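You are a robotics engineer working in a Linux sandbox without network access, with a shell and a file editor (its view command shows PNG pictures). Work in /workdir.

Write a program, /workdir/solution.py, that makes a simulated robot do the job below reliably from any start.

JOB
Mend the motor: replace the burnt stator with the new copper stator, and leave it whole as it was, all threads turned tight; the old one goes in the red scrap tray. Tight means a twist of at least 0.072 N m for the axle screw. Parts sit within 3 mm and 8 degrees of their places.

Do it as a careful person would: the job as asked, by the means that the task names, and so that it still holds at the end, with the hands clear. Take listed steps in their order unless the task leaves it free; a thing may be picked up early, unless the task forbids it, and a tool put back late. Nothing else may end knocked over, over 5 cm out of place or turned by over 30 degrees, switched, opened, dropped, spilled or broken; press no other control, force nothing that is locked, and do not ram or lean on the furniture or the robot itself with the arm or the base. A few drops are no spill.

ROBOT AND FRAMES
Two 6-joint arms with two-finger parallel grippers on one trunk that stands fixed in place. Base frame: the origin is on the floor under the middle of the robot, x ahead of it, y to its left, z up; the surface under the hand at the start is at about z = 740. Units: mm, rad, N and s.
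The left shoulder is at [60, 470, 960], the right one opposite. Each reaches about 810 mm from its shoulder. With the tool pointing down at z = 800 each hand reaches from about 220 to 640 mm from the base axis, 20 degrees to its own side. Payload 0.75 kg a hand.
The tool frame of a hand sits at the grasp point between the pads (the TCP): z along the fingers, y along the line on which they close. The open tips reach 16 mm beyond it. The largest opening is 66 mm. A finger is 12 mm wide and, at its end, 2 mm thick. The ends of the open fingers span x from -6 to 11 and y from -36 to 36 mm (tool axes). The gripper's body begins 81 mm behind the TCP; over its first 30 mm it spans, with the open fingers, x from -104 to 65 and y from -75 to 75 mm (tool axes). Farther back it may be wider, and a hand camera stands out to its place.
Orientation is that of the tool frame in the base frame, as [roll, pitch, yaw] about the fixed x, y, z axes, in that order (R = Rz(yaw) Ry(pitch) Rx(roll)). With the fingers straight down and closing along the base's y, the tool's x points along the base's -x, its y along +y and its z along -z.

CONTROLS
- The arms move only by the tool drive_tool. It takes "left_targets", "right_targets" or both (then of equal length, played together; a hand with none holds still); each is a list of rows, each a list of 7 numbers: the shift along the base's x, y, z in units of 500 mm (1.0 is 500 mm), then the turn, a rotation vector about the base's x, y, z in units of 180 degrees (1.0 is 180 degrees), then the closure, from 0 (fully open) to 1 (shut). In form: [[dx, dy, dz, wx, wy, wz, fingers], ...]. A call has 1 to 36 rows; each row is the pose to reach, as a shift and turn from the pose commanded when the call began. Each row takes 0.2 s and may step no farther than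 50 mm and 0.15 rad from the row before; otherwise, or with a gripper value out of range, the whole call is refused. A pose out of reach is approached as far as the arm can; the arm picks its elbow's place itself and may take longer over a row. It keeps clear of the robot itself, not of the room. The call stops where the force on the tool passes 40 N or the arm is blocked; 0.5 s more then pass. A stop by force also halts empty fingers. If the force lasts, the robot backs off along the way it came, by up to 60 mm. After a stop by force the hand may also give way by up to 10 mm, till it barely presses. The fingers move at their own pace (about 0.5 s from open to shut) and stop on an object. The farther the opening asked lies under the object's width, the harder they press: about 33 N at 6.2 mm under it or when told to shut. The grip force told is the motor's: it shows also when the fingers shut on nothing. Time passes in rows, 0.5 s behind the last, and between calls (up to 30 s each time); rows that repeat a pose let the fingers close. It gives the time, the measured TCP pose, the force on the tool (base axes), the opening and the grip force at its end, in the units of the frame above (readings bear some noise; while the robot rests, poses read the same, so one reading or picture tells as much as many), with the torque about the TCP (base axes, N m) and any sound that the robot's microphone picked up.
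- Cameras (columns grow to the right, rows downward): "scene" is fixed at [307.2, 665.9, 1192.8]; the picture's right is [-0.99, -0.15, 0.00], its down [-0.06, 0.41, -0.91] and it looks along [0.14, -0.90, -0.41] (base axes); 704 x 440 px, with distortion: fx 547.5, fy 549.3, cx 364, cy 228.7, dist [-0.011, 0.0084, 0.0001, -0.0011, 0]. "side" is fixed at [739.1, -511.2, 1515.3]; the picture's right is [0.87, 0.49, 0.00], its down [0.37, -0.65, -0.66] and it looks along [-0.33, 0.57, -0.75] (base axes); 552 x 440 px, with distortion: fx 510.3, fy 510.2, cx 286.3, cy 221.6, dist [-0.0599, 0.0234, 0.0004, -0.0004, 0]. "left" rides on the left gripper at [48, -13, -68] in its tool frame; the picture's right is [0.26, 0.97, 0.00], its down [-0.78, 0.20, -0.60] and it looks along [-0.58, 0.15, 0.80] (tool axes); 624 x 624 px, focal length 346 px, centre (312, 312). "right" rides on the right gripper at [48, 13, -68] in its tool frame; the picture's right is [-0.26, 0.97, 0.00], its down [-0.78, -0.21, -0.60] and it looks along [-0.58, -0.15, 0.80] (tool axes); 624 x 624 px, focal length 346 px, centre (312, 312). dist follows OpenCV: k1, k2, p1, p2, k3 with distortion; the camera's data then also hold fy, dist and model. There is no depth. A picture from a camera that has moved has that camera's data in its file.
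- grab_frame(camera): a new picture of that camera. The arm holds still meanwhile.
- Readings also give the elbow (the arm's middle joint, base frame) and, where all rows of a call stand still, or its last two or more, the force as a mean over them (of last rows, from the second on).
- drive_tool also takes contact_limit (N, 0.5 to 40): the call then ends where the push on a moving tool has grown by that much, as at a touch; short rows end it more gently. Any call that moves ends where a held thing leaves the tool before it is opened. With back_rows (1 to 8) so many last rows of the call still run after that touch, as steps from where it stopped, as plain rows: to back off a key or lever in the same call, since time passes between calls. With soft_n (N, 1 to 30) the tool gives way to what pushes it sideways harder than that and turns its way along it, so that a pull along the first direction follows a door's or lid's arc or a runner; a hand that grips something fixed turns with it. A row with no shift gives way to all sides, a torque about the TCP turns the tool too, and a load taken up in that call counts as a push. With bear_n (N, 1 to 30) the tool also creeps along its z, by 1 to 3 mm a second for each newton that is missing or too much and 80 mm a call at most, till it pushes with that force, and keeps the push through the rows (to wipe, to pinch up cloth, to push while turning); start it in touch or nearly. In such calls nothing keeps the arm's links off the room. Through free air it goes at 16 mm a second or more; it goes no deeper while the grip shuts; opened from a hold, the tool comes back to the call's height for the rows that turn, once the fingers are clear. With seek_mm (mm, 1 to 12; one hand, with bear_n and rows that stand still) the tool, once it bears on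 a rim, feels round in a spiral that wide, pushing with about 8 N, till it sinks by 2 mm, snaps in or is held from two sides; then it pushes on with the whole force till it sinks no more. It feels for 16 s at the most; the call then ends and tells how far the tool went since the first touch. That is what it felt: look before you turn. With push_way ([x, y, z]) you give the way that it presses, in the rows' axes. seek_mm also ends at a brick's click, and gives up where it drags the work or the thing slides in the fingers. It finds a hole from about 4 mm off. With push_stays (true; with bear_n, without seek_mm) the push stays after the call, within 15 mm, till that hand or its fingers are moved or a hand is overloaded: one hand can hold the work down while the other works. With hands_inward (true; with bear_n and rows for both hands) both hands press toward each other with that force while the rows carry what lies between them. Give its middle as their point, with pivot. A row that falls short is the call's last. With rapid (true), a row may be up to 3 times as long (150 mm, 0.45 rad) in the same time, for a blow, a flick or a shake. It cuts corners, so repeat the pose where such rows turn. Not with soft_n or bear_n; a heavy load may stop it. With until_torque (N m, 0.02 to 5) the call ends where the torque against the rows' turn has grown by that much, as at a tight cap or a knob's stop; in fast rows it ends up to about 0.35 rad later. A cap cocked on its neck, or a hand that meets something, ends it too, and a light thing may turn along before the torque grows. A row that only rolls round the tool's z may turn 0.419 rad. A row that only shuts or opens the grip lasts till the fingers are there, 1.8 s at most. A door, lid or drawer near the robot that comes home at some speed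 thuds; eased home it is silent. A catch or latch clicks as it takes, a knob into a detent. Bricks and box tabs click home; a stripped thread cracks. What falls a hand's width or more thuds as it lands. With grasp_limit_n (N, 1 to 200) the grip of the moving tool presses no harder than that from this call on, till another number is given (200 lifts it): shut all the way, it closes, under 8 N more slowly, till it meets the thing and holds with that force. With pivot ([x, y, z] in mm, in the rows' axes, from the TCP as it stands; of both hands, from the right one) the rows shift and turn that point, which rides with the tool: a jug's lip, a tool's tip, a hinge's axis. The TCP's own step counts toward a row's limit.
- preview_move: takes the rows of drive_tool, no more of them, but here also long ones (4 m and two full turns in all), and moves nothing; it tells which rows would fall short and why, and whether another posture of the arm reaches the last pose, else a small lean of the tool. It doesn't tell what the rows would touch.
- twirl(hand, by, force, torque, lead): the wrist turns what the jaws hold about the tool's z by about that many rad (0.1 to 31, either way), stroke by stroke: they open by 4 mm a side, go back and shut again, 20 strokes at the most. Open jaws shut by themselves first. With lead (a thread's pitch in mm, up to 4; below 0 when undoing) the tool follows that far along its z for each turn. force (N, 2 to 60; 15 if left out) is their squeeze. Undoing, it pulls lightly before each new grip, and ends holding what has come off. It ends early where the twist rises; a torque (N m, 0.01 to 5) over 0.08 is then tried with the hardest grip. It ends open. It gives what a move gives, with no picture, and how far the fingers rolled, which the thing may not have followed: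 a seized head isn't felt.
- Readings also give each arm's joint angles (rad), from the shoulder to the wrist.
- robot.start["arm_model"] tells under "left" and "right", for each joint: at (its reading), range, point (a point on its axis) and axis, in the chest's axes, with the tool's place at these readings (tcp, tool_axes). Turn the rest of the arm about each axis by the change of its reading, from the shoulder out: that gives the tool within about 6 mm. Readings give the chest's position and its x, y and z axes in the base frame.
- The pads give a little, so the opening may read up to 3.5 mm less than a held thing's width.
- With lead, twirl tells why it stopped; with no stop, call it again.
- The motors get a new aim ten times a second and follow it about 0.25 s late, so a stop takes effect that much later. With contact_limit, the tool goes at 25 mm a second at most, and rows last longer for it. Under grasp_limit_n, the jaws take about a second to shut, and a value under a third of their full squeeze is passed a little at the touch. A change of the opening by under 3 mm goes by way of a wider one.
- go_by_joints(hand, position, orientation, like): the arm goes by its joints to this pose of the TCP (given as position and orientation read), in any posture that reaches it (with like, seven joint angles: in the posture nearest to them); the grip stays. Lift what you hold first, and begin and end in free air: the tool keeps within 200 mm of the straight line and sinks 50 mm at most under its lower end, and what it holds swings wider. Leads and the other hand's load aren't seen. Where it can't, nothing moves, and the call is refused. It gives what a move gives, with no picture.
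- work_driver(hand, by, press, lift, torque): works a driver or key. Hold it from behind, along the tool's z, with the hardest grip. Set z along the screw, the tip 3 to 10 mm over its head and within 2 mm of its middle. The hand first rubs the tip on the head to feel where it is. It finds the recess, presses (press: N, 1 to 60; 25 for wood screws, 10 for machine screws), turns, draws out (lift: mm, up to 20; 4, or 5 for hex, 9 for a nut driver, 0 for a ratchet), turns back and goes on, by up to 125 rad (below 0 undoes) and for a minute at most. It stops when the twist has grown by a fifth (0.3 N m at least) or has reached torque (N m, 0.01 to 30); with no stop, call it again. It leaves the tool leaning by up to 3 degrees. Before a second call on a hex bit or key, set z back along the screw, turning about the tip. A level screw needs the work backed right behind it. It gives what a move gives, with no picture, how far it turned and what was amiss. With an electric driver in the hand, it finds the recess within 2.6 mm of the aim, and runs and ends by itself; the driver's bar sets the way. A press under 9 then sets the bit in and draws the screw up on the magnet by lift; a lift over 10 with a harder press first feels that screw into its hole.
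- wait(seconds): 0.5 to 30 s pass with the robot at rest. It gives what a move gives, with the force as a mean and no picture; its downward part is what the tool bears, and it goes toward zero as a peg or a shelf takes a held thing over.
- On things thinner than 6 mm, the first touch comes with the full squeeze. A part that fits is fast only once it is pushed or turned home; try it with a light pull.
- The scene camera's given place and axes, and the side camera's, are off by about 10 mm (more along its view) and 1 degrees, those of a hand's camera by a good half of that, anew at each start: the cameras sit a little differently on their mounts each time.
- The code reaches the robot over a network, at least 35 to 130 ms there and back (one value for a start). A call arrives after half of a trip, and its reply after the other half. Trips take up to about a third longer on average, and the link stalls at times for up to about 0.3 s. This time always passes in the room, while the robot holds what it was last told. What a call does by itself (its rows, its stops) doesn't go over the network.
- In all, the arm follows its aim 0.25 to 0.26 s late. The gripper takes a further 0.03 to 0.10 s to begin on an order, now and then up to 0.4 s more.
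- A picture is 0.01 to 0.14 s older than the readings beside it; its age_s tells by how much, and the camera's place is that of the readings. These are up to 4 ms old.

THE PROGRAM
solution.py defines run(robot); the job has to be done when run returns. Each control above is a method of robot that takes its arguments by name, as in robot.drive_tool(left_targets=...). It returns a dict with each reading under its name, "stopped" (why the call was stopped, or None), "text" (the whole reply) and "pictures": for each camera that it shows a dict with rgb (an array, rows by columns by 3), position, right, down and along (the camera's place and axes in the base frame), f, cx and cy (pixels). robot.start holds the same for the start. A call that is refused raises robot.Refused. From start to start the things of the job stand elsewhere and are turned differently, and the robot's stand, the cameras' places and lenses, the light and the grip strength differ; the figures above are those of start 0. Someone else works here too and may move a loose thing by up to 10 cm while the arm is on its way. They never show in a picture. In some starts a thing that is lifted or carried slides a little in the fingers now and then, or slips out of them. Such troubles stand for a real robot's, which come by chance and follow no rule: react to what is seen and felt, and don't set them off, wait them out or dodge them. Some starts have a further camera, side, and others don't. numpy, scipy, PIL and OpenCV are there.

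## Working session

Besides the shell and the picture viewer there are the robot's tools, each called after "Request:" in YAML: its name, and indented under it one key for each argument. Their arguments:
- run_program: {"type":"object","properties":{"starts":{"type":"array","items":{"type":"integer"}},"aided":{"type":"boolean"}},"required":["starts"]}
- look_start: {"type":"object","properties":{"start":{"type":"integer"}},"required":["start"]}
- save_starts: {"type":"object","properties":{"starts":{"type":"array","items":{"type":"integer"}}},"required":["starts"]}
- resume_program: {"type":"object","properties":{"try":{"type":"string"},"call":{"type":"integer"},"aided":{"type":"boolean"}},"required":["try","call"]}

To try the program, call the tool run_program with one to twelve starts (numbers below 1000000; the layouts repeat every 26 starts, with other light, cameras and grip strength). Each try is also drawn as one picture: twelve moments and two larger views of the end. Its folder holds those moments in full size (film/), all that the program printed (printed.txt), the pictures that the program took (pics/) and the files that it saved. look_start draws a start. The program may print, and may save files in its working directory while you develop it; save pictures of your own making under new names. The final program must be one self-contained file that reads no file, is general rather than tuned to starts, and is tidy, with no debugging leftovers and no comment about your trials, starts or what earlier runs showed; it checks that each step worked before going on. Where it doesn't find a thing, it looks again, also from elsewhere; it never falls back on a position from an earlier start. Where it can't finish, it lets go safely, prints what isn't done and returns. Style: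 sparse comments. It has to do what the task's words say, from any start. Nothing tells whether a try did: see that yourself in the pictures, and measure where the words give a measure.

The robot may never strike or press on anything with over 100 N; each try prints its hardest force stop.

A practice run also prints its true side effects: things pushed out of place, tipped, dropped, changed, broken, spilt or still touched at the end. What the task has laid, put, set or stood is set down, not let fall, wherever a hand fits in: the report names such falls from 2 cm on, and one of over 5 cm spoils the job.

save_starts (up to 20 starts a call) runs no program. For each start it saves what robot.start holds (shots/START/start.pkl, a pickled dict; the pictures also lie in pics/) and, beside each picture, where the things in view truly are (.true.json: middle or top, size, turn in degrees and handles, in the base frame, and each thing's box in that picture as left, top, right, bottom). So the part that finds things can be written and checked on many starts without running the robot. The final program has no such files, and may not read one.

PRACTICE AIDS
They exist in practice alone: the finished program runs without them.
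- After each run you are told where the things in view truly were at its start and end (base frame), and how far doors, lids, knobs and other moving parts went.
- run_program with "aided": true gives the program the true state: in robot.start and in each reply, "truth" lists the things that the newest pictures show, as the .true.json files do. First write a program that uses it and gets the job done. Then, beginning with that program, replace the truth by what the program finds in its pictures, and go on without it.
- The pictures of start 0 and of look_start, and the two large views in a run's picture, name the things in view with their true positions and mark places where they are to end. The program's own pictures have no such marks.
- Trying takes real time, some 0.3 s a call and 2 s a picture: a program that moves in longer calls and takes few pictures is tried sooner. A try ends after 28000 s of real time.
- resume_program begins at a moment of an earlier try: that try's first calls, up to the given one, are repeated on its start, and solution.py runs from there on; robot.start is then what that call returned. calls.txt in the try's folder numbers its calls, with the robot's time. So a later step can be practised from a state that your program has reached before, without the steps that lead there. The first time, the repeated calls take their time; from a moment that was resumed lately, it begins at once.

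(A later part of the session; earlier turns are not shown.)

```bash
cd /workdir && ls && ls src dev runs && cat b.sh && cat src/a_geom.py src/b_edges.py
```

```text
__pycache__
b.sh
base.py
dbg.py
dev
e1.py
e2.py
e3.py
e4.py
e5.py
e6.py
e7.py
kin_part.py
m.png
mont.py
pics
runs
shots
solution.py
src
start0
summ.py
x_common.py
dev:
core0.py
g1.py
g2.py
g3.py
g4.pkl
g4.py
g5.py
g6.pkl
g6.py
g7.pkl
g7.py
g8.py
k1.py
kin.py
sheet.py
t1.py
v1.py

runs:
003_start1
004_start1
005_start1
005_start21
005_start4
006_start1
006_start4
007_start1
008_start14
008_start5
009_start1

src:
a_geom.py
b_edges.py
c_arm.py
d_motor.py
#!/bin/bash
cd /workdir; cat src/*.py dbg.py x_common.py $1 > solution.py; python3 -m py_compile solution.py
"""Replace the burnt stator of the lift motor: strip the axle, swap the stator, rebuild, tighten."""
import cv2
import numpy as np
from scipy.ndimage import gaussian_filter1d
from scipy.spatial.transform import Rotation

UP = np.array([0., 0., 1.])
DOWN = np.diag([-1., 1., -1.])
JOINTS = [0, 1, 3, 4, 5, 6]


class Trouble(Exception):
    pass


def vec(*v):
    return np.array(v, float)


def norm(v):
    return float(np.linalg.norm(v))


def unit(v):
    return v / (np.linalg.norm(v, axis=-1, keepdims=True) + 1e-12)


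def rot(v):
    return Rotation.from_rotvec(v).as_matrix()


def rotvec(R):
    return Rotation.from_matrix(R).as_rotvec()


def spin(angle):
    return rot([0, 0, angle])


def orthonormal(R):
    u, _, v = np.linalg.svd(R)
    return u @ v


def between(a, b):
    """The least turn that takes direction a to b."""
    axis = np.cross(a, b)
    return unit(axis) * np.arctan2(norm(axis), a @ b)


def wrap(a, period=2 * np.pi):
    return (a + period / 2) % period - period / 2


def facing(yaw, lean=0.):
    """Tool axes with the fingers down, the camera looking toward yaw and the tips swung that way by lean."""
    return spin(yaw) @ rot([0, -lean, 0]) @ DOWN


class Chain:
    def __init__(self, model, chest):
        self.at = np.array(model['at'])[JOINTS]
        self.limits = np.array(model['range'])[JOINTS]
        self.points = np.array(model['point'])[JOINTS] + chest
        self.axes = unit(np.array(model['axis'])[JOINTS])
        self.tcp = np.array(model['tcp']) + chest
        self.R = orthonormal(np.array(model['tool_axes']).T)
        self.shoulder = self.points[1]
        self.span = norm(self.points[2] - self.shoulder) + norm(self.points[4] - self.points[2])
        self.hand = norm(self.tcp - self.points[4])

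    def forward(self, q):
        R, t, axes, points = np.eye(3), np.zeros(3), [], []
        turns = Rotation.from_rotvec(self.axes * (q - self.at)[:, None]).as_matrix()
        for axis, point, Q in zip(self.axes, self.points, turns):
            axes.append(R @ axis)
            points.append(R @ point + t)
            t = t + R @ (point - Q @ point)
            R = R @ Q
        p = R @ self.tcp + t
        return p, R @ self.R, np.vstack([np.cross(axes, p - np.array(points)).T, np.transpose(axes)])

    def inverse(self, p, R, q):
        q = np.array(q, float)
        for _ in range(40):
            p0, R0, J = self.forward(q)
            step = np.linalg.lstsq(J, np.r_[p - p0, rotvec(R @ R0.T)], rcond=None)[0]
            q += step / max(1, np.abs(step).max() / .3)
            q[2] = max(q[2], .3)
            if np.abs(step).max() < 1e-6:
                break
        return q

    def slack(self, p, R):
        """How much farther the wrist could go from the shoulder at this tool pose."""
        return self.span - norm(p - self.hand * R[:, 2] - self.shoulder)


def sample(image, p):
    p = np.asarray(p, np.float32)
    flat = p.reshape(-1, p.shape[-2], 2)
    out = cv2.remap(image, flat[..., 0], flat[..., 1], cv2.INTER_LINEAR, borderMode=cv2.BORDER_REPLICATE)
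    return out.reshape(p.shape[:-1] + image.shape[2:])


class Shot:
    """A picture with the place (t) and axes (R) of its camera; covered marks what the hand hides."""

    def __init__(self, picture, R=None, t=None):
        self.rgb = np.asarray(picture['rgb'])[..., :3]
        self.image = self.rgb.astype(np.float32)
        self.f = vec(picture['f'], picture.get('fy', picture['f']))
        self.c = vec(picture['cx'], picture['cy']) - .5
        self.R = orthonormal(np.stack([picture[k] for k in ('right', 'down', 'along')], 1)) if R is None else R
        self.t = np.array(picture['position'], float) if t is None else t
        self.covered = np.zeros(self.rgb.shape[:2], np.uint8)
        self.cache = {}

    def project(self, P):
        X = (P - self.t) @ self.R
        return X[..., :2] / np.maximum(X[..., 2:], 1) * self.f + self.c

    def ray(self, p):
        u = (np.asarray(p, float) - self.c) / self.f
        return np.concatenate([u, np.ones_like(u[..., :1])], -1) @ self.R.T

    def drop(self, p, z):
        d = self.ray(p)
        return self.t + d * ((z - self.t[2]) / np.minimum(d[..., 2:], -1e-3))

    def sees(self, p, margin=5):
        h, w = self.covered.shape
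        i = np.clip(np.rint(p), 0, [w - 1, h - 1]).astype(int)
        return (p > margin).all(-1) & (p < [w - margin, h - margin]).all(-1) & (self.covered[i[..., 1], i[..., 0]] == 0)

    def across(self, P, T):
        """Image points and outward normals of edge points P that run anticlockwise along T."""
        p = self.project(P)
        d = unit(self.project(P + .01 * T) - p)
        return p, np.stack([-d[..., 1], d[..., 0]], -1)

    def slopes(self):
        if 'slopes' not in self.cache:
            g = cv2.GaussianBlur(np.sqrt(self.image + 8), (0, 0), 1.3)
            self.cache['slopes'] = [cv2.Sobel(g, cv2.CV_32F, a, 1 - a, scale=.125) for a in (1, 0)]
        return self.cache['slopes']

    def contrast(self, p, n):
        gx, gy = self.slopes()
        return np.linalg.norm(sample(gx, p) * n[..., :1] + sample(gy, p) * n[..., 1:], axis=-1)

    def edges(self, p, n, reach):
        """Offset along n and strength of the sharpest edge near each p."""
        s = np.arange(-reach - 3, reach + 3.01, .5)
        profile = sample(self.image, p[:, None] + s[:, None] * n[:, None])
        d = 2 * np.linalg.norm(gaussian_filter1d(profile, 1.6, axis=1, order=1), axis=2)
        peak = (d[:, 6:-6] >= d[:, 5:-7]) & (d[:, 6:-6] >= d[:, 7:-5])
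        rank = np.where(peak, np.sqrt(d[:, 6:-6]) / (1 + .5 * (s[6:-6] / reach) ** 2), 0)
        i, k = np.arange(len(p)), rank.argmax(1) + 6
        bend = np.minimum(d[i, k - 1] - 2 * d[i, k] + d[i, k + 1], -1e-6)
        return s[k] + np.clip(.25 * (d[i, k - 1] - d[i, k + 1]) / bend, -.5, .5), d[i, k] * peak.any(1)


class Fit:
    def __init__(self, R, t, share, count, information):
        self.R, self.t, self.share, self.count, self.information = R, t, share, count, information


def fit_outline(shot, outline, R, t, prior, reaches=(4, 2.5, 1.5, 1.5), centre=None):
    """Pose (R, t) that lays outline(camera place in the thing's frame) on the picture's edges.

    prior holds the standard deviations of shift and turn about centre (the first guess if left out)."""
    R0, t0 = (R, t) if centre is None else centre
    stiff = np.diag(1 / np.asarray(prior, float) ** 2) if np.ndim(prior) == 1 else prior
    share, count, information = 0., 0, np.zeros((6, 6))
    for reach in reaches:
        P, T = outline((shot.t - t) @ R)
        p, n = shot.across(P @ R.T + t, T @ R.T)
        seen = shot.sees(p)
        if seen.sum() < 8:
            return Fit(R, t, 0., 0, np.zeros((6, 6)))
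        P, p, n = P[seen], p[seen], n[seen]
        offset, strength = shot.edges(p, n, reach)
        goal, found = p + offset[:, None] * n, strength > 2
        for scale in (reach / 2, reach / 3, reach / 4, reach / 4):
            W = P @ R.T + t
            X = (W - shot.t) @ shot.R
            e = ((X[:, :2] / X[:, 2:] * shot.f + shot.c - goal) * n).sum(1)
            m = n * shot.f / X[:, 2:]
            g = np.c_[m, -(m * X[:, :2]).sum(1) / X[:, 2]] @ shot.R.T
            A = np.c_[g, np.cross(W - t, g)]
            weight = found / (1 + (e / scale) ** 2) ** 1.5 * min(1, 25 / len(e)) / scale ** 2
            information = A.T @ (A * weight[:, None])
            x = -np.linalg.solve(information + stiff, A.T @ (weight * e) + stiff @ np.r_[t - t0, rotvec(R @ R0.T)])
            R, t = rot(x[3:]) @ R, t + x[:3]
        good = found & (np.abs(e) < .9)
        share, count = good.mean(), int(good.sum())
    return Fit(R, t, share, count, information)


def best_shift(shot, outline, R, t, shifts):
    """Of the given shifts of a thing, the one that shows most contrast along its outline."""
    P, T = outline((shot.t - t) @ R)
    every = max(1, len(P) // 90)
    p, n = shot.across((P[::every] @ R.T + t)[None] + shifts[:, None], (T[::every] @ R.T)[None])
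    seen = shot.sees(p)
    score = (np.tanh(shot.contrast(p, n) / .5) * seen).sum(1) / (seen.sum(1) + .15 * p.shape[1])
    return t + shifts[score.argmax()], score.max()


def grid(half, step):
    axes = [np.arange(-np.floor(h / step), np.floor(h / step) + .5) * step for h in half]
    return np.stack(np.meshgrid(*axes, indexing='ij'), -1).reshape(-1, len(half))


def ring(radius, z, count=72):
    a = np.linspace(0, 2 * np.pi, count, endpoint=False)
    return np.c_[radius * np.cos(a), radius * np.sin(a), z + 0 * a], np.c_[-np.sin(a), np.cos(a), 0 * a]


def frame(a, b, z, count=30):
    corners = np.array([[a, -b, z], [a, b, z], [-a, b, z], [-a, -b, z]])
    sides = np.roll(corners, -1, 0) - corners
    P = corners[:, None] + np.linspace(.04, .96, count)[:, None] * sides[:, None]
    return P.reshape(-1, 3), np.repeat(unit(sides), count, 0)


def turned_away(edge, eye):
    """Edge points whose side wall the eye can't see, so that they lie on the silhouette."""
    P, T = edge
    return (np.cross(T, UP) * (eye - P)).sum(1) < 0


def behind(P, eye, radius, low, high, axis=(0, 0)):
    """Points that an upright cylinder hides from an eye above them."""
    start = np.maximum(low, P[:, 2])
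    slant = (eye - P)[:, :2] / np.maximum(eye[2] - P[:, 2:], 1)
    a = P[:, :2] - axis + slant * (start - P[:, 2])[:, None]
    d = slant * (high - start)[:, None]
    s = np.clip(-(a * d).sum(1) / ((d * d).sum(1) + 1e-9), 0, 1)
    return (start < high) & (np.linalg.norm(a + s[:, None] * d, axis=1) < radius)


def only(edge, keep):
    return edge[0][keep], edge[1][keep]


def joined(*edges):
    return np.vstack([e[0] for e in edges]), np.vstack([e[1] for e in edges])


# The three straight edges of a fingertip, in tool axes from its pad's plane.
FINGER = np.array([[[10.5, 7.36, 4.], [8.1, 2.01, 16.15]],
                   [[8.1, 0., 16.15], [-1.6, -.13, 15.84]],
                   [[-1.6, -.13, 15.84], [-5.9, 1.08, 4.05]]])
TIP = 16.


def finger_outline(width):
    edges = []
    for side in (-1, 1):
        for (a, b), s in zip(FINGER, (np.linspace(-.8, .9, 24), np.linspace(.15, .85, 8), np.linspace(.1, 1.8, 24))):
            P = (a + s[:, None] * (b - a) + [0, width / 2, 0]) * [1, side, 1]
            edges.append((P, np.tile(unit(b - a) * [side, 1, side], (len(s), 1))))
    return joined(*edges)


def find_mount(picture, R, t, width):
    """Place of a hand camera in its tool frame, from the outline of the dark fingers."""
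    shot, outline = Shot(picture, R, t), finger_outline(width)
    light = cv2.GaussianBlur(np.log(shot.image.max(2) + 10), (0, 0), 2)
    shifts = (grid((13, 13, 18), 1.5) * [1, 1, 1.5]) @ R.T
    p, n = shot.across(outline[0][None, ::2] + shifts[:, None], outline[1][None, ::2])
    score = np.clip(sample(light, p + 5 * n) - sample(light, p - 5 * n), -1, 1).mean(1)
    fit = fit_outline(shot, lambda eye: outline, np.eye(3), shifts[score.argmax()], [30] * 3 + [.03] * 3, (7, 4, 2, 1.5, 1.5))
    return fit.R.T @ R, fit.R.T @ (t - fit.t), fit.share


def cover_fingers(shot, p, R, width):
    for side in (-1, 1):
        a, b, c = FINGER[0], FINGER[1], FINGER[2]
        corners = np.array([a[1], b[0], b[1], c[0] + 5.2 * (c[1] - c[0]), a[1] + 5.2 * (a[0] - a[1]), [24, 30, -44]])
        points = shot.project(((corners + [0, width / 2, 0]) * [1, side, 1]) @ R.T + p)
        hull = cv2.convexHull(np.rint(points).astype(np.int32))
        cv2.fillConvexPoly(shot.covered, hull, 1)
        cv2.polylines(shot.covered, [hull], True, 1, 9)
```

```bash
cd /workdir && cat src/c_arm.py src/d_motor.py dbg.py x_common.py && cat e7.py && cat dev/sheet.py
```

```text
# Half the play that friction leaves each joint about its command, rad.
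PLAY = vec(2.5, 14, 5.5, 4, 5, 3.5) / 1000
OPEN = 66.


class Arm:
    """One arm, in true coordinates: readings corrected by the joint offsets that the pictures reveal."""

    def __init__(self, robot, hand, state):
        self.robot, self.hand, self.state = robot, hand, state
        self.chain = Chain(robot.start['arm_model'][hand], np.array(robot.start['chest position']))
        self.offsets = np.zeros(6)
        self.aim = self.q
        self.strain = np.zeros(6)
        self.closure = 0.
        nominal = Shot(robot.start['pictures'][hand])
        p, R = self.read_pose()
        self.given_mount = self.mount = (R.T @ nominal.R, R.T @ (nominal.t - p))

    def reading(self, name):
        return self.state[f'{self.hand}_{name}']

    def read_pose(self):
        return np.array(self.reading('position'), float), Rotation.from_euler('xyz', self.reading('orientation')).as_matrix()

    @property
    def q(self):
        return self.chain.inverse(*self.read_pose(), np.array(self.reading('joint angles'))[JOINTS])

    @property
    def pose(self):
        return self.chain.forward(self.q + self.offsets)[:2]

    @property
    def p(self):
        return self.pose[0]

    @property
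    def R(self):
        return self.pose[1]

    @property
    def width(self):
        return self.reading('gripper_width')

    def joints_for(self, p, R):
        return self.chain.inverse(p, R, self.q + self.offsets) - self.offsets

    def note(self, reply):
        self.state.update({k: v for k, v in reply.items() if k.startswith(('left_', 'right_')) or k == 't'})
        return reply

    def resync(self):
        self.aim, self.strain = self.q, np.zeros(6)

    def play(self, aims, closures=None, **options):
        """Send joint aims as rows of drive_tool; a step that is too long for a row is split."""
        p0, R0, _ = self.chain.forward(self.aim)
        before, start, rows, last = self.q, self.aim, [], (p0, R0)
        closures = [self.closure] * len(aims) if closures is None else closures
        for aim, closure in zip(aims, closures):
            p, R, _ = self.chain.forward(aim)
            turn = rotvec(R @ last[1].T)
            parts = int(max(norm(p - last[0]) / 48, norm(turn) / .145)) + 1
            for s in np.arange(1, parts + 1) / parts:
                shift = last[0] + s * (p - last[0]) - p0
                rows.append([*map(float, shift / 500), *map(float, rotvec(rot(s * turn) @ last[1] @ R0.T) / np.pi), float(closure)])
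            last = (p, R)
        reply = self.note(self.robot.drive_tool(**{self.hand + '_targets': rows}, **options))
        self.closure = closures[-1]
        if reply['stopped'] or 'bear_n' in options or 'soft_n' in options:
            self.resync()
        else:
            self.aim = np.array(aims[-1])
            moved = self.q - before
            self.strain = np.clip(self.strain + self.aim - start - moved, -1.5 * PLAY, 1.5 * PLAY)
            went = np.abs(moved) > .004
            self.strain[went] = (np.sign(moved) * PLAY)[went]
        return reply

    def path(self, p, R, step):
        """Joint aims along the straight line to a pose, each leading its joint by the friction's play."""
        p0, R0 = self.pose
        turn = rotvec(R @ R0.T)
        count = min(30, int(max(norm(p - p0) / step, norm(turn) / .13)) + 1)
        q = self.q
        rest, strain, aims = self.aim - q - self.strain, self.strain.copy(), []
        for s in np.arange(1, count + 1) / count:
            q_next = self.chain.inverse(p0 + s * (p - p0), rot(s * turn) @ R0, q + self.offsets) - self.offsets
            change = q_next - q
            strain = np.where(np.abs(change) * count > .0015, np.sign(change) * PLAY, strain)
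            aims.append(q_next + rest + strain)
            q = q_next
        return aims

    def move(self, p, R=None, step=40., **options):
        return self.play(self.path(np.array(p, float), self.R if R is None else R, step), **options)

    def shift(self, d, **options):
        return self.move(self.p + d, **options)

    def grip(self, width, **options):
        closure = float(np.clip(1 - width / OPEN, 0, 1))
        return self.play([self.aim] * 2, [closure] * 2, **options)

    def calibrate_camera(self, picture):
        R, t, share = find_mount(picture, *self.given_mount, self.width)
        if share > .85:
            self.mount = (R, t)
        return share > .85

    def picture(self):
        return self.robot.grab_frame(camera=self.hand)['pictures'][self.hand]

    def look(self, picture=None):
        p, R = self.pose
        shot = Shot(picture or self.picture(), R @ self.mount[0], p + R @ self.mount[1])
        shot.q = self.q
        cover_fingers(shot, p, R, self.width)
        return shot


PLATE = (44.1, 59.)


def plate_outline(eye, top=71.):
    edge = frame(*PLATE, 0)
    return only(edge, turned_away(edge, eye) & ~behind(edge[0], eye, 26.5, 18, top))


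def whole_motor_outline(eye):
    bell, washer = ring(24.05, 58), ring(8.8, 67.1, 36)
    return joined(plate_outline(eye), only(bell, turned_away(bell, eye) & ~behind(bell[0], eye, 9.5, 58, 71)),
                  only(washer, turned_away(washer, eye) & ~behind(washer[0], eye, 5, 67, 71)))


class Survey:
    """Joint offsets of one arm and the motor's place, from that arm's views of the motor."""

    def __init__(self, arm, R, t):
        self.arm, self.R, self.t, self.views = arm, R, t, []

    def add(self, shot, fit):
        p, R = self.arm.chain.forward(shot.q + self.arm.offsets)[:2]
        noise = np.diag(vec(.4, .4, .5, .002, .002, .003) ** 2)
        weight = np.linalg.inv(np.linalg.inv(fit.information + np.diag(vec(1, 1, 1, 100, 100, 100) * 1e-3)) + noise)
        self.views.append((shot.q, R.T @ fit.R, R.T @ (fit.t - p), weight))
        for _ in range(3):
            H = np.diag(np.r_[[1 / .04 ** 2] * 6, 1e-6, 1e-6, 1 / 3 ** 2, 1e-3])
            b = H @ np.r_[self.arm.offsets, 0, 0, self.t[2] - 750, 0]
            for q, R_seen, t_seen, weight in self.views:
                p, R, J = self.arm.chain.forward(q + self.arm.offsets)
                e = np.r_[p + R @ t_seen - self.t, rotvec(R @ R_seen @ self.R.T)]
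                A = np.c_[J, -np.eye(6)[:, [0, 1, 2, 5]]]
                A[:3, :6] += np.cross(J[3:].T, R @ t_seen).T
                H, b = H + A.T @ weight @ A, b + A.T @ weight @ e
            x = -np.linalg.solve(H, b)
            self.arm.offsets = self.arm.offsets + x[:6]
            self.t, self.R = self.t + x[6:9], spin(x[9]) @ self.R


def acquire(shot, R, t):
    best = None
    for turn in (-.12, -.06, 0, .06, .12):
        t1, score = best_shift(shot, whole_motor_outline, spin(turn) @ R, t, grid((30, 30, 0), 1.5))
        if best is None or score > best[0]:
            best = score, spin(turn) @ R, t1
    return fit_outline(shot, whole_motor_outline, best[1], best[2], [20, 20, 20, .1, .1, .1], (10, 7, 5, 3, 2, 1.5, 1.5))

import pickle
np.set_printoptions(precision=2, suppress=True, linewidth=170)
LOG = []
class Spy:
    def __init__(s, robot):
        s.r = robot; s.start = robot.start; s.Refused = robot.Refused; s.truth = robot.start.get('truth'); s.n = 0; s.quiet = False
    def __getattr__(s, name):
        f = getattr(s.r, name)
        def g(**k):
            r = f(**k); s.n += 1
            if r.get('truth'): s.truth = r['truth']
            extra = [l for l in r['text'].split('\n') if not l.startswith(('left_', 'right_', 'chest', 't:', 'taken', 'right joints', 'left joints'))]
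            if (extra or r['stopped']) and not s.quiet: print('  #%d %s' % (s.n, name), {a: b for a, b in k.items() if 'targets' not in a}, r['stopped'], extra)
            return r
        return g
    def thing(s, name):
        for t in s.truth or []:
            if t['name'] == name: return t
    def show(s, *names):
        for n in names:
            t = s.thing(n); print('   TRUE', n, t and (t['centre'], t['yaw'], t['tilt']))
def keep(shot, tag, **k):
    LOG.append(dict(tag=tag, rgb=shot.rgb, R=shot.R, t=shot.t, covered=np.packbits(shot.covered), **k))
def dump():
    pickle.dump(LOG, open('log.pkl', 'wb'))
import builtins, time
_f = open('out.txt', 'w')
def print(*a, **k):
    builtins.print(*a, **k, file=_f, flush=True)
def setup(robot):
    robot = Spy(robot); state = {k: v for k, v in robot.start.items() if k.startswith(('left_', 'right_'))}
    a, l = Arm(robot, 'right', state), Arm(robot, 'left', state)
    print(a.calibrate_camera(robot.start['pictures']['right']), l.calibrate_camera(robot.start['pictures']['left']))
    l.move([330, 330, 1000], facing(0))
    m = np.array(robot.thing('rotor bell')['centre']); m[2] = 750
    S = Survey(a, np.eye(3), m)
    a.move(np.r_[a.p[:2], 1000]); 
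    for i, (d, yaw, lean) in enumerate((([-50, -30, 200], 0, .1), ([-90, -40, 150], .3, .25), ([-20, -30, 160], -.5, -.05), ([-10, 0, 115], 0, 0))):
        a.move(S.t + d, facing(yaw, lean)); s = a.look()
        f = acquire(s, S.R, S.t); print('view', f.share, f.count, f.t - S.t, np.degrees(rotvec(f.R @ S.R.T)))
        S.add(s, f); print('   ', S.t, np.degrees(a.offsets))
    return robot, a, l, S
def settle(a, p, R, tol=(.6, .8), n=8):
    for i in range(n):
        e = p - a.p
        if norm(e[:2]) < tol[0] and abs(e[2]) < tol[1] and norm(rotvec(R @ a.R.T)) < .015: break
        a.move(p, R, step=10)
    print('settle', i, p - a.p, np.degrees(rotvec(R @ a.R.T)))
def check(a, S, outline, tag=''):
    s = a.look(); f = fit_outline(s, outline, S.R, S.t, [1.5, 1.5, 1.5, .005, .005, .01]); keep(s, tag, mt=f.t, mR=f.R, p=a.p, Rt=a.R, w=a.width)
    print('check', tag, '%.2f' % f.share, f.count, f.t - S.t, np.degrees(rotvec(f.R @ S.R.T)), 'tcp', a.p - f.t, 'F', a.reading('contact_force')); return f
def run(robot):
    robot = Spy(robot); state = {k: v for k, v in robot.start.items() if k.startswith(('left_', 'right_'))}
    a, l = Arm(robot, 'right', state), Arm(robot, 'left', state)
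    print(robot.preview_move(right_targets=[[0, 0, -.1, 0, 0, 0, 0]])['text'])
    l.move([330, 330, 1000], facing(0))
    def rep(tag): print(tag, 'e', (1000 * (a.aim - a.q)).round(1), 'dp', a.p - a.chain.forward(a.aim)[0], 'p', a.p, state['t'])
    def rolls():
        for j6 in (2.8, 0, -2.8, 0, 2.8, -2.8, .6):
            q = a.aim.copy(); n = int(abs(j6 - q[5]) / .41) + 1; p0, R0, _ = a.chain.forward(q)
            rows = []
            for i in range(1, n + 1):
                w = R0[:, 2] * (j6 - q[5]) * i / n
                rows.append([0, 0, 0, *map(float, w / np.pi), 0.])
            try: a.note(robot.drive_tool(right_targets=rows)); a.aim = np.r_[q[:5], j6]
            except robot.Refused as e: print('refused', e); a.play([np.r_[q[:5], q[5] + (j6 - q[5]) * s] for s in (.5,)]); a.play([np.r_[q[:5], j6]])
            rep('roll %.1f' % j6)
    c = vec(465, -150, 880)
    a.move(c + [0, 0, 60], DOWN); a.move(c, DOWN); rep('plain')
    rolls()
    for d in ([0, 0, 40], [0, 0, 0]):
        r = a.note(robot.go_by_joints(hand='right', position=list(map(float, c + d)), orientation=[np.pi, 0, np.pi])); a.aim = a.chain.inverse(c + d, DOWN, a.q); rep('gbj')
    a.play([a.aim] * 2); rep('hold')
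    for d in ([0, 0, 20], [0, 0, 0], [20, 20, 0], [0, 0, 0], [-20, 20, 0], [0, 0, 0], [20, -20, 0], [0, 0, 0]):
        a.play([a.chain.inverse(c + d, DOWN, a.q)]); rep(str(d))
    rolls()
import sys,pickle,glob,numpy as np,cv2
# sheet.py run cols scale x0,y0,x1,y1 indices...
run=sys.argv[1]; run=sorted(glob.glob('/workdir/runs/*'))[-1] if run=='-' else glob.glob('/workdir/runs/'+run+'*')[0]
L=pickle.load(open(run+'/log.pkl','rb'));cols=int(sys.argv[2]);sc=float(sys.argv[3]);x0,y0,x1,y1=map(int,sys.argv[4].split(','))
idx=[]
for a in sys.argv[5:]:
    if a.lstrip('-').isdigit(): idx.append(int(a))
    elif ':' in a: idx+=list(range(len(L)))[slice(*[int(v) if v else None for v in a.split(':')])]
    else: idx+=[i for i,d in enumerate(L) if a in d['tag']]
ims=[]
for i in idx or range(len(L)):
    rgb=L[i]['rgb'] if 'rgb' in L[i] else cv2.imdecode(L[i]['png'],1)
    im=(255*(rgb[y0:y1,x0:x1]/255.)**.65).astype(np.uint8);im=cv2.resize(im,None,fx=sc,fy=sc,interpolation=cv2.INTER_CUBIC if sc>1 else cv2.INTER_AREA)
    for u in L[i].get('marks',[]): cv2.circle(im,tuple(np.round((u-[x0,y0]+.5)*sc-.5).astype(int).tolist()),1 if sc>=2 else 0,(255,0,0),-1)
    cv2.putText(im,'%d %s'%(i,L[i]['tag']),(3,14),0,.5,(255,255,0),1);ims.append(im)
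while len(ims)%cols: ims.append(ims[0]*0)
cv2.imwrite('/workdir/m.png',np.vstack([np.hstack(ims[i:i+cols]) for i in range(0,len(ims),cols)])[...,::-1])
```

View /workdir/start0/pics/000_scene.png

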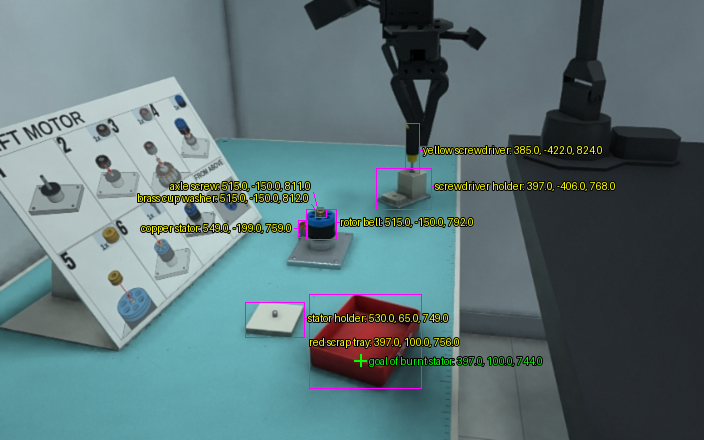

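View /workdir/start0/pics/000_right.png

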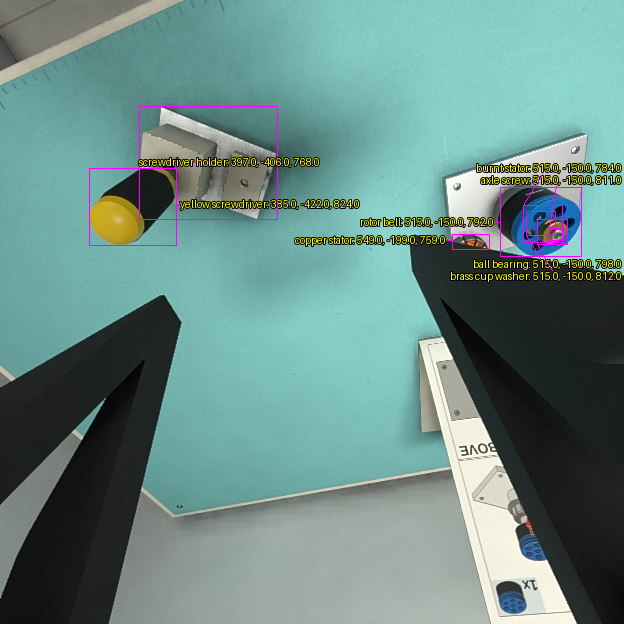

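```bash
cd /workdir && cat summ.py && python3 summ.py && cat e5.py e6.py && cat runs/009_start1/out.txt | head -60; ls shots/1 shots/1/pics; cat shots/1/pics/000_scene.true.json | head -c 3000
```

```text
import json,pickle,glob,os
for s in range(26):
    if not os.path.exists(f'shots/{s}'): continue
    d=pickle.load(open(f'shots/{s}/start.pkl','rb'))
    t={}
    for f in glob.glob(f'shots/{s}/pics/*.true.json'):
        for x in json.load(open(f))['things']: t[x['name']]=x
    def g(n):
        if n not in t: return '-'
        x=t[n]; return '%s y%d t%d'%([int(v) for v in x['centre']],x['yaw'],x['tilt'])
    print(s,len(d['pictures']),'| mot',g('rotor bell'),'| cu',g('copper stator'),'| drvh',g('screwdriver holder'),'| tray',g('red scrap tray'),'| hold',g('stator holder'),'| leaf',g('motor leaflet'), [n for n in t if n not in ('rotor bell','copper stator','screwdriver holder','red scrap tray','stator holder','motor leaflet','ball bearing','brass cup washer','axle screw','burnt stator','scrap','yellow screwdriver')])
0 4 | mot [515, -150, 792] y-90 t0 | cu [549, -199, 759] y110 t0 | drvh [397, -406, 768] y-129 t0 | tray [397, 100, 756] y-106 t0 | hold [530, 65, 749] y-90 t0 | leaf - []
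1 4 | mot [465, -150, 792] y-90 t0 | cu [356, -189, 749] y160 t0 | drvh [389, -303, 768] y-113 t0 | tray [340, 75, 756] y-105 t0 | hold [480, 65, 749] y-90 t0 | leaf [764, -214, 873] y-79 t0 []
2 4 | mot [465, -50, 792] y-90 t0 | cu [527, -3, 754] y79 t16 | drvh [405, -256, 768] y-61 t0 | tray [350, 138, 756] y-114 t0 | hold [480, 165, 749] y-90 t0 | leaf [730, -150, 873] y-102 t0 []
3 4 | mot [415, -150, 792] y-90 t0 | cu [378, -125, 759] y11 t0 | drvh [379, -358, 768] y-128 t0 | tray [321, -13, 756] y-86 t0 | hold [430, 65, 749] y-90 t0 | leaf [674, -211, 873] y-97 t0 []
4 4 | mot [515, -200, 792] y-90 t0 | cu [389, -235, 749] y-105 t0 | drvh [506, -399, 768] y-123 t0 | tray [396, 90, 756] y-111 t0 | hold [530, 15, 749] y-90 t0 | leaf [760, -281, 873] y-74 t0 []
5 4 | mot [515, -100, 792] y-90 t0 | cu [475, -102, 759] y-109 t0 | drvh [428, -205, 768] y-54 t0 | tray [381, 55, 756] y-81 t0 | hold [530, 115, 749] y-90 t0 | leaf - []
6 4 | mot [515, -100, 792] y-90 t0 | cu [540, -235, 749] y57 t0 | drvh [597, -371, 768] y-66 t0 | tray [412, 165, 756] y-80 t0 | hold [530, 115, 749] y-90 t0 | leaf - []
7 4 | mot [465, -150, 792] y-90 t0 | cu [399, -210, 749] y122 t0 | drvh [526, -352, 768] y-72 t0 | tray [364, 79, 756] y-71 t0 | hold [480, 65, 749] y-90 t0 | leaf [724, -210, 873] y-80 t0 []
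8 4 | mot [565, -200, 792] y-90 t0 | cu [567, -31, 755] y7 t18 | drvh [576, -355, 768] y-91 t0 | tray [450, -39, 756] y-104 t0 | hold [587, 19, 749] y-79 t0 | leaf [740, -70, 873] y-90 t0 []
9 4 | mot [465, -100, 792] y-90 t0 | cu [328, -88, 749] y-114 t0 | drvh [461, -299, 768] y-90 t0 | tray [318, 121, 756] y-87 t0 | hold [480, 115, 749] y-90 t0 | leaf - []
10 4 | mot [465, -100, 792] y-90 t0 | cu [590, -126, 749] y10 t0 | drvh [366, -273, 768] y-80 t0 | tray [347, 217, 756] y-57 t0 | hold [480, 115, 749] y-90 t0 | leaf - []
11 4 | mot [515, -150, 792] y-90 t0 | cu [588, -191, 749] y131 t0 | drvh [424, -290, 768] y-54 t0 | tray [364, 58, 756] y-101 t0 | hold [530, 65, 749] y-90 t0 | leaf - []
12 4 | mot [465, -100, 792] y-90 t0 | cu [403, -77, 754] y91 t16 | drvh [555, -258, 768] y-82 t0 | tray [335, 96, 756] y-77 t0 | hold [480, 115, 749] y-90 t0 | leaf - []
13 4 | mot [465, -100, 792] y-90 t0 | cu [364, -11, 749] y-157 t0 | drvh [347, -320, 768] y-110 t0 | tray [348, 138, 756] y-56 t0 | hold [480, 115, 749] y-90 t0 | leaf [707, -120, 873] y-71 t0 []
14 4 | mot [465, -100, 792] y-90 t0 | cu [483, 187, 749] y150 t0 | drvh [389, -356, 768] y-82 t0 | tray [358, 172, 756] y-95 t0 | hold [480, 115, 749] y-90 t0 | leaf [666, -51, 873] y-94 t0 []
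15 4 | mot [465, -50, 792] y-90 t0 | cu [355, 87, 749] y31 t0 | drvh [547, -226, 768] y-95 t0 | tray [324, 247, 756] y-113 t0 | hold [480, 165, 749] y-90 t0 | leaf [737, 10, 873] y-97 t0 []
16 4 | mot [465, -200, 792] y-90 t0 | cu [366, -80, 755] y167 t18 | drvh [525, -414, 768] y-71 t0 | tray [342, 69, 756] y-110 t0 | hold [414, -70, 749] y-100 t0 | leaf - []
17 4 | mot [465, -100, 792] y-90 t0 | cu [590, -57, 749] y78 t0 | drvh [564, -290, 768] y-63 t0 | tray [334, -69, 756] y64 t0 | hold [480, 115, 749] y-90 t0 | leaf - []
18 4 | mot [515, -200, 792] y-90 t0 | cu [451, -152, 754] y6 t15 | drvh [401, -434, 768] y-52 t0 | tray [390, 112, 756] y-96 t0 | hold [530, 15, 749] y-90 t0 | leaf - []
19 4 | mot [465, -100, 792] y-90 t0 | cu [549, -135, 749] y111 t0 | drvh [475, -281, 768] y-75 t0 | tray [351, 99, 756] y-78 t0 | hold [480, 115, 749] y-90 t0 | leaf [750, -175, 873] y-105 t0 []
20 4 | mot [465, -200, 792] y-90 t0 | cu [370, -54, 757] y-50 t26 | drvh [504, -430, 768] y-50 t0 | tray [369, 118, 756] y-72 t0 | hold [381, -92, 749] y-56 t0 | leaf [692, -116, 873] y-86 t0 []
21 4 | mot [415, -50, 792] y-90 t0 | cu [519, -136, 749] y5 t0 | drvh [420, -331, 768] y-120 t0 | tray [318, 127, 756] y-94 t0 | hold [430, 165, 749] y-90 t0 | leaf [708, 43, 873] y-76 t0 []
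22 4 | mot [515, -150, 792] y-90 t0 | cu [549, -42, 749] y8 t0 | drvh [533, -343, 768] y-68 t0 | tray [370, 38, 756] y-110 t0 | hold [530, 65, 749] y-90 t0 | leaf [809, -215, 873] y-92 t0 []
23 4 | mot [515, -100, 792] y-90 t0 | cu [410, 202, 749] y-146 t0 | drvh [568, -348, 768] y-80 t0 | tray [359, 47, 756] y-100 t0 | hold [530, 115, 749] y-90 t0 | leaf - []
24 4 | mot [465, -50, 792] y-90 t0 | cu [524, 73, 749] y111 t0 | drvh [458, -227, 768] y-103 t0 | tray [338, 225, 756] y-71 t0 | hold [480, 165, 749] y-90 t0 | leaf - []
25 4 | mot [515, -200, 792] y-90 t0 | cu [606, -170, 749] y34 t0 | drvh [397, -450, 768] y-68 t0 | tray [370, -14, 756] y-98 t0 | hold [530, 15, 749] y-90 t0 | leaf - []
def run(robot):
    robot, a, l, S = setup(robot)
    a.grip(20)
    settle(a, S.t + [0, 0, 95], DOWN); f = check(a, S, whole_motor_outline, 'above')
    a.grip(13)
    settle(a, f.t + [1.5, 0, 89], DOWN); f = check(a, S, whole_motor_outline, 'above')
    a.shift([0, 0, -12], step=1, contact_limit=4); f = check(a, S, whole_motor_outline, 'touch')
    settle(a, f.t + [1, 0, 84], DOWN); f = check(a, S, whole_motor_outline, 'ready')
    a.grip(0); print(a.width, a.reading('finger_force')); f = check(a, S, whole_motor_outline, 'shut')
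    robot.show('axle screw')
    for i in range(4):
        r = a.note(robot.twirl(hand='right', by=-12, force=30, lead=-.8)); a.resync(); print(a.p - S.t, a.width, r['t'], a.reading('joint angles'))
        f = check(a, S, whole_motor_outline, 'tw'); robot.show('axle screw', 'brass cup washer', 'rotor bell')
    dump()
def run(robot):
    robot = Spy(robot); state = {k: v for k, v in robot.start.items() if k.startswith(('left_', 'right_'))}
    a, l = Arm(robot, 'right', state), Arm(robot, 'left', state)
    l.move([330, 330, 1000], facing(0))
    rng = np.random.default_rng(0); D = []
    c = vec(505, -120, 880)
    a.move(c + [0, 0, 60], DOWN); a.move(c, DOWN)
    J = a.chain.forward(a.q)[2]
    for mode in ('app', 'appslow', 'dither', 'dither2'):
        for i in range(12):
            p = c + rng.uniform(-2, 2, 3); q = a.joints_for(p, DOWN)
            up = a.joints_for(p + [0, 0, 14], DOWN) - q; sg = np.sign(up); sg[[0, 3, 5]] = 1
            up[[0, 3, 5]] = [.006, .012, .012]
            if mode == 'app': aims = [q + up + sg * PLAY] * 3 + [q + up * s - sg * PLAY for s in (.66, .33, 0)]
            if mode == 'appslow': aims = [q + up + sg * PLAY] * 3 + [q + up * s - sg * PLAY for s in (.7, .5, .35, .22, .12, .05, 0)]
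            if mode == 'dither': aims = [q + sg * PLAY * s * (-1) ** k for k, s in enumerate(np.linspace(2.6, .6, 11))] + [q]
            if mode == 'dither2': aims = [q + sg * PLAY * s * (-1) ** k for k, s in enumerate(np.linspace(2.2, .8, 6)) for _ in (0, 1)] + [q]
            a.play(aims); e = a.q - q; ep = a.p - p
            D.append((mode, e, ep))
        E = np.array([np.r_[d[1] * 1000, d[2]] for d in D if d[0] == mode]); print(mode, '\n', E.round(1), '\n', E.mean(0), E.std(0))
    p0 = a.p; a.note(robot.wait(seconds=5)); print('creep', a.p - p0)
  #1 preview_move {} None ['every row is in reach']
every row is in reach
plain e [-2.3  6.9  0.8  9.2 -2.6  1.6] dp [ 0.55 -0.29  3.78] p [ 466.7 -152.4  881. ] 4.9
roll 2.8 e [ -3.7 -15.3  26.6  14.1 -41.3  -0.8] dp [-1.09 -1.83 -0.12] p [ 465.  -153.9  877.1] 6.7
roll 0.0 e [  2.3 -15.9  -4.1  -6.6   0.7   6.3] dp [-1.97 -1.41 -9.32] p [ 464.2 -153.5  867.9] 8.7
roll -2.8 e [  3.2 -17.1  29.7  -1.7 -46.9  -5.5] dp [-1.11 -2.46 -0.12] p [ 465.  -154.5  877.1] 10.7
roll 0.0 e [  4.7 -17.7  -3.5  -9.4  -3.3  14.3] dp [ -2.17  -2.41 -10.02] p [ 464.  -154.5  867.2] 12.7
roll 2.8 e [ -2.9 -17.7  20.5  10.9 -35.9  -0.3] dp [-1.89 -2.23 -3.12] p [ 464.2 -154.3  874.1] 14.8
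roll -2.8 e [  2.9 -16.4  27.5   1.  -44.2  -4.4] dp [-0.91 -2.76 -0.42] p [ 465.2 -154.8  876.8] 18.2
roll 0.6 e [  2.1 -17.5   2.   -2.9  -6.5   8.3] dp [-1.45 -1.79 -8.42] p [ 464.7 -153.9  868.8] 20.6
gbj e [  2.8 -34.2 -16.6  -3.6   6.5   2.4] dp [ -3.3  -3.5 -22.4] p [ 461.7 -153.5  897.6] 21.4
gbj e [ 2.1 -6.2  0.6 -1.9 -5.7  1.1] dp [-0.7 -1.5 -3. ] p [ 464.3 -151.5  877. ] 22.4
hold e [ 2.1 -6.7 -0.1 -1.9 -4.4  1.1] dp [-0.7 -1.5 -3.5] p [ 464.3 -151.5  876.5] 23.4
[0, 0, 20] e [  2.6 -26.8 -19.6  -3.1   9.3   2.1] dp [ -3.8  -3.9 -19.4] p [ 461.2 -153.9  880.6] 24.2
[0, 0, 0] e [ 1.9 -5.3 -5.8 -1.9 -0.2  0.9] dp [-1.3 -1.8 -4.4] p [ 463.7 -151.8  875.6] 24.9
[20, 20, 0] e [  2.3  -0.6 -27.9  -2.   12.2   2.4] dp [-3.3 -3.7 -8.5] p [ 481.7 -133.7  871.5] 25.7
[0, 0, 0] e [ -3.4 -33.4  -4.4  -3.3   0.7  -1.5] dp [ -4.7  -0.7 -18.4] p [ 460.3 -150.7  861.6] 26.5
[-20, 20, 0] e [ -3.1 -33.7  -5.2  -2.1  -0.6   3.5] dp [ -4.8  -1.6 -18.7] p [ 440.2 -131.6  861.3] 27.3
[0, 0, 0] e [  3.1 -24.9 -21.3  -1.8   7.9  -4.6] dp [ -4.6  -5.2 -18.8] p [ 460.4 -155.2  861.2] 28.1
[20, -20, 0] e [  4.8 -10.1 -21.2  -2.8   7.5  -2.8] dp [ -3.3  -4.7 -11.3] p [ 481.7 -174.7  868.7] 28.9
[0, 0, 0] e [ -1.2 -25.   -3.7  -2.3  -2.6   5.3] dp [ -3.6  -1.5 -13.9] p [ 461.4 -151.5  866.1] 29.7
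roll 2.8 e [ -1.1 -24.   -8.7   0.1   3.2   5.6] dp [ -3.44  -2.05 -14.8 ] p [ 461.5 -152.   865.2] 31.5
roll 0.0 e [  1.3 -25.   -6.6  -3.6  -2.6  -7.7] dp [ -3.62  -2.82 -14.7 ] p [ 461.4 -152.8  865.3] 33.5
roll -2.8 e [ -2.  -24.4  -6.3   3.7  -3.   -5.8] dp [ -3.76  -2.57 -14.3 ] p [ 461.2 -152.5  865.7] 35.6
roll 0.0 e [ -1.3 -22.2  -5.7   0.1  -7.3   6.7] dp [ -4.32  -2.62 -13.  ] p [ 460.7 -152.6  867. ] 37.5
roll 2.8 e [  1.2 -22.  -10.4  -2.6   7.3   6.7] dp [ -2.64  -2.25 -14.3 ] p [ 462.3 -152.2  865.7] 39.5
roll -2.8 e [ -2.7 -21.  -10.9   6.3   7.9  -7.4] dp [ -2.76  -1.97 -13.9 ] p [ 462.2 -151.9  866.1] 42.9
roll 0.6 e [  0.1 -22.8  -3.3  -4.5  -8.4  10.6] dp [ -4.1  -2.2 -12.6] p [ 460.9 -152.2  867.4] 45.3
shots/1:
pics
start.pkl

shots/1/pics:
000_left.json
000_left.png
000_left.true.json
000_right.json
000_right.png
000_right.true.json
000_scene.json
000_scene.png
000_scene.true.json
000_side.json
000_side.png
000_side.true.json
{"time_s": 0.0, "things": [{"name": "copper stator", "centre": [356.0, -189.0, 749.0], "size": [40.0, 40.0, 17.0], "yaw": 160.0, "tilt": 0, "foot_top_z": [740.0, 757.0], "box": [353, 300, 379, 321]}, {"name": "ball bearing", "centre": [465.0, -150.0, 798.0], "size": [21.0, 21.0, 11.0], "yaw": -90.0, "tilt": 0, "foot_top_z": [792.0, 803.0]}, {"name": "rotor bell", "centre": [465.0, -150.0, 792.0], "size": [49.0, 49.0, 32.0], "yaw": -90.0, "tilt": 0, "foot_top_z": [776.0, 808.0], "box": [291, 255, 321, 284]}, {"name": "brass cup washer", "centre": [465.0, -150.0, 812.0], "size": [17.0, 17.0, 9.0], "yaw": -90.0, "tilt": 0, "foot_top_z": [808.0, 817.0], "box": [300, 254, 311, 262]}, {"name": "axle screw", "centre": [465.0, -150.0, 811.0], "size": [9.0, 9.0, 20.0], "yaw": -90.0, "tilt": 0, "foot_top_z": [801.0, 821.0]}, {"name": "burnt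 stator", "centre": [465.0, -150.0, 784.0], "size": [40.0, 40.0, 17.0], "yaw": -90.0, "tilt": 0, "foot_top_z": [775.0, 792.0]}, {"name": "scrap", "top": [340.0, 75.0, 744.0], "size": [124.0, 94.0], "yaw": -105.0}, {"name": "yellow screwdriver", "centre": [381.0, -322.0, 824.0], "size": [28.0, 24.0, 156.0], "yaw": -113.0, "tilt": 2, "foot_top_z": [746.0, 902.0], "box": [408, 197, 425, 258]}, {"name": "red scrap tray", "centre": [340.0, 75.0, 756.0], "size": [130.0, 100.0, 32.0], "yaw": -105.0, "tilt": 0, "foot_top_z": [740.0, 772.0], "box": [162, 333, 279, 414]}, {"name": "screwdriver holder", "centre": [389.0, -303.0, 768.0], "size": [100.0, 64.0, 56.0], "yaw": -113.0, "tilt": 0, "foot_top_z": [740.0, 796.0], "box": [371, 251, 436, 299]}, {"name": "stator holder", "centre": [480.0, 65.0, 749.0], "size": [64.0, 64.0, 18.0], "yaw": -90.0, "tilt": 0, "foot_top_z": [740.0, 758.0], "box": [152, 316, 211, 351]}, {"name": "motor leaflet", "centre": [764.0, -214.0, 873.0], "size": [420.0, 193.0, 265.0], "yaw": -79.0, "tilt": 0, "foot_top_z": [740.0, 1005.0], "box": [127, 97, 347, 284]}]}
```

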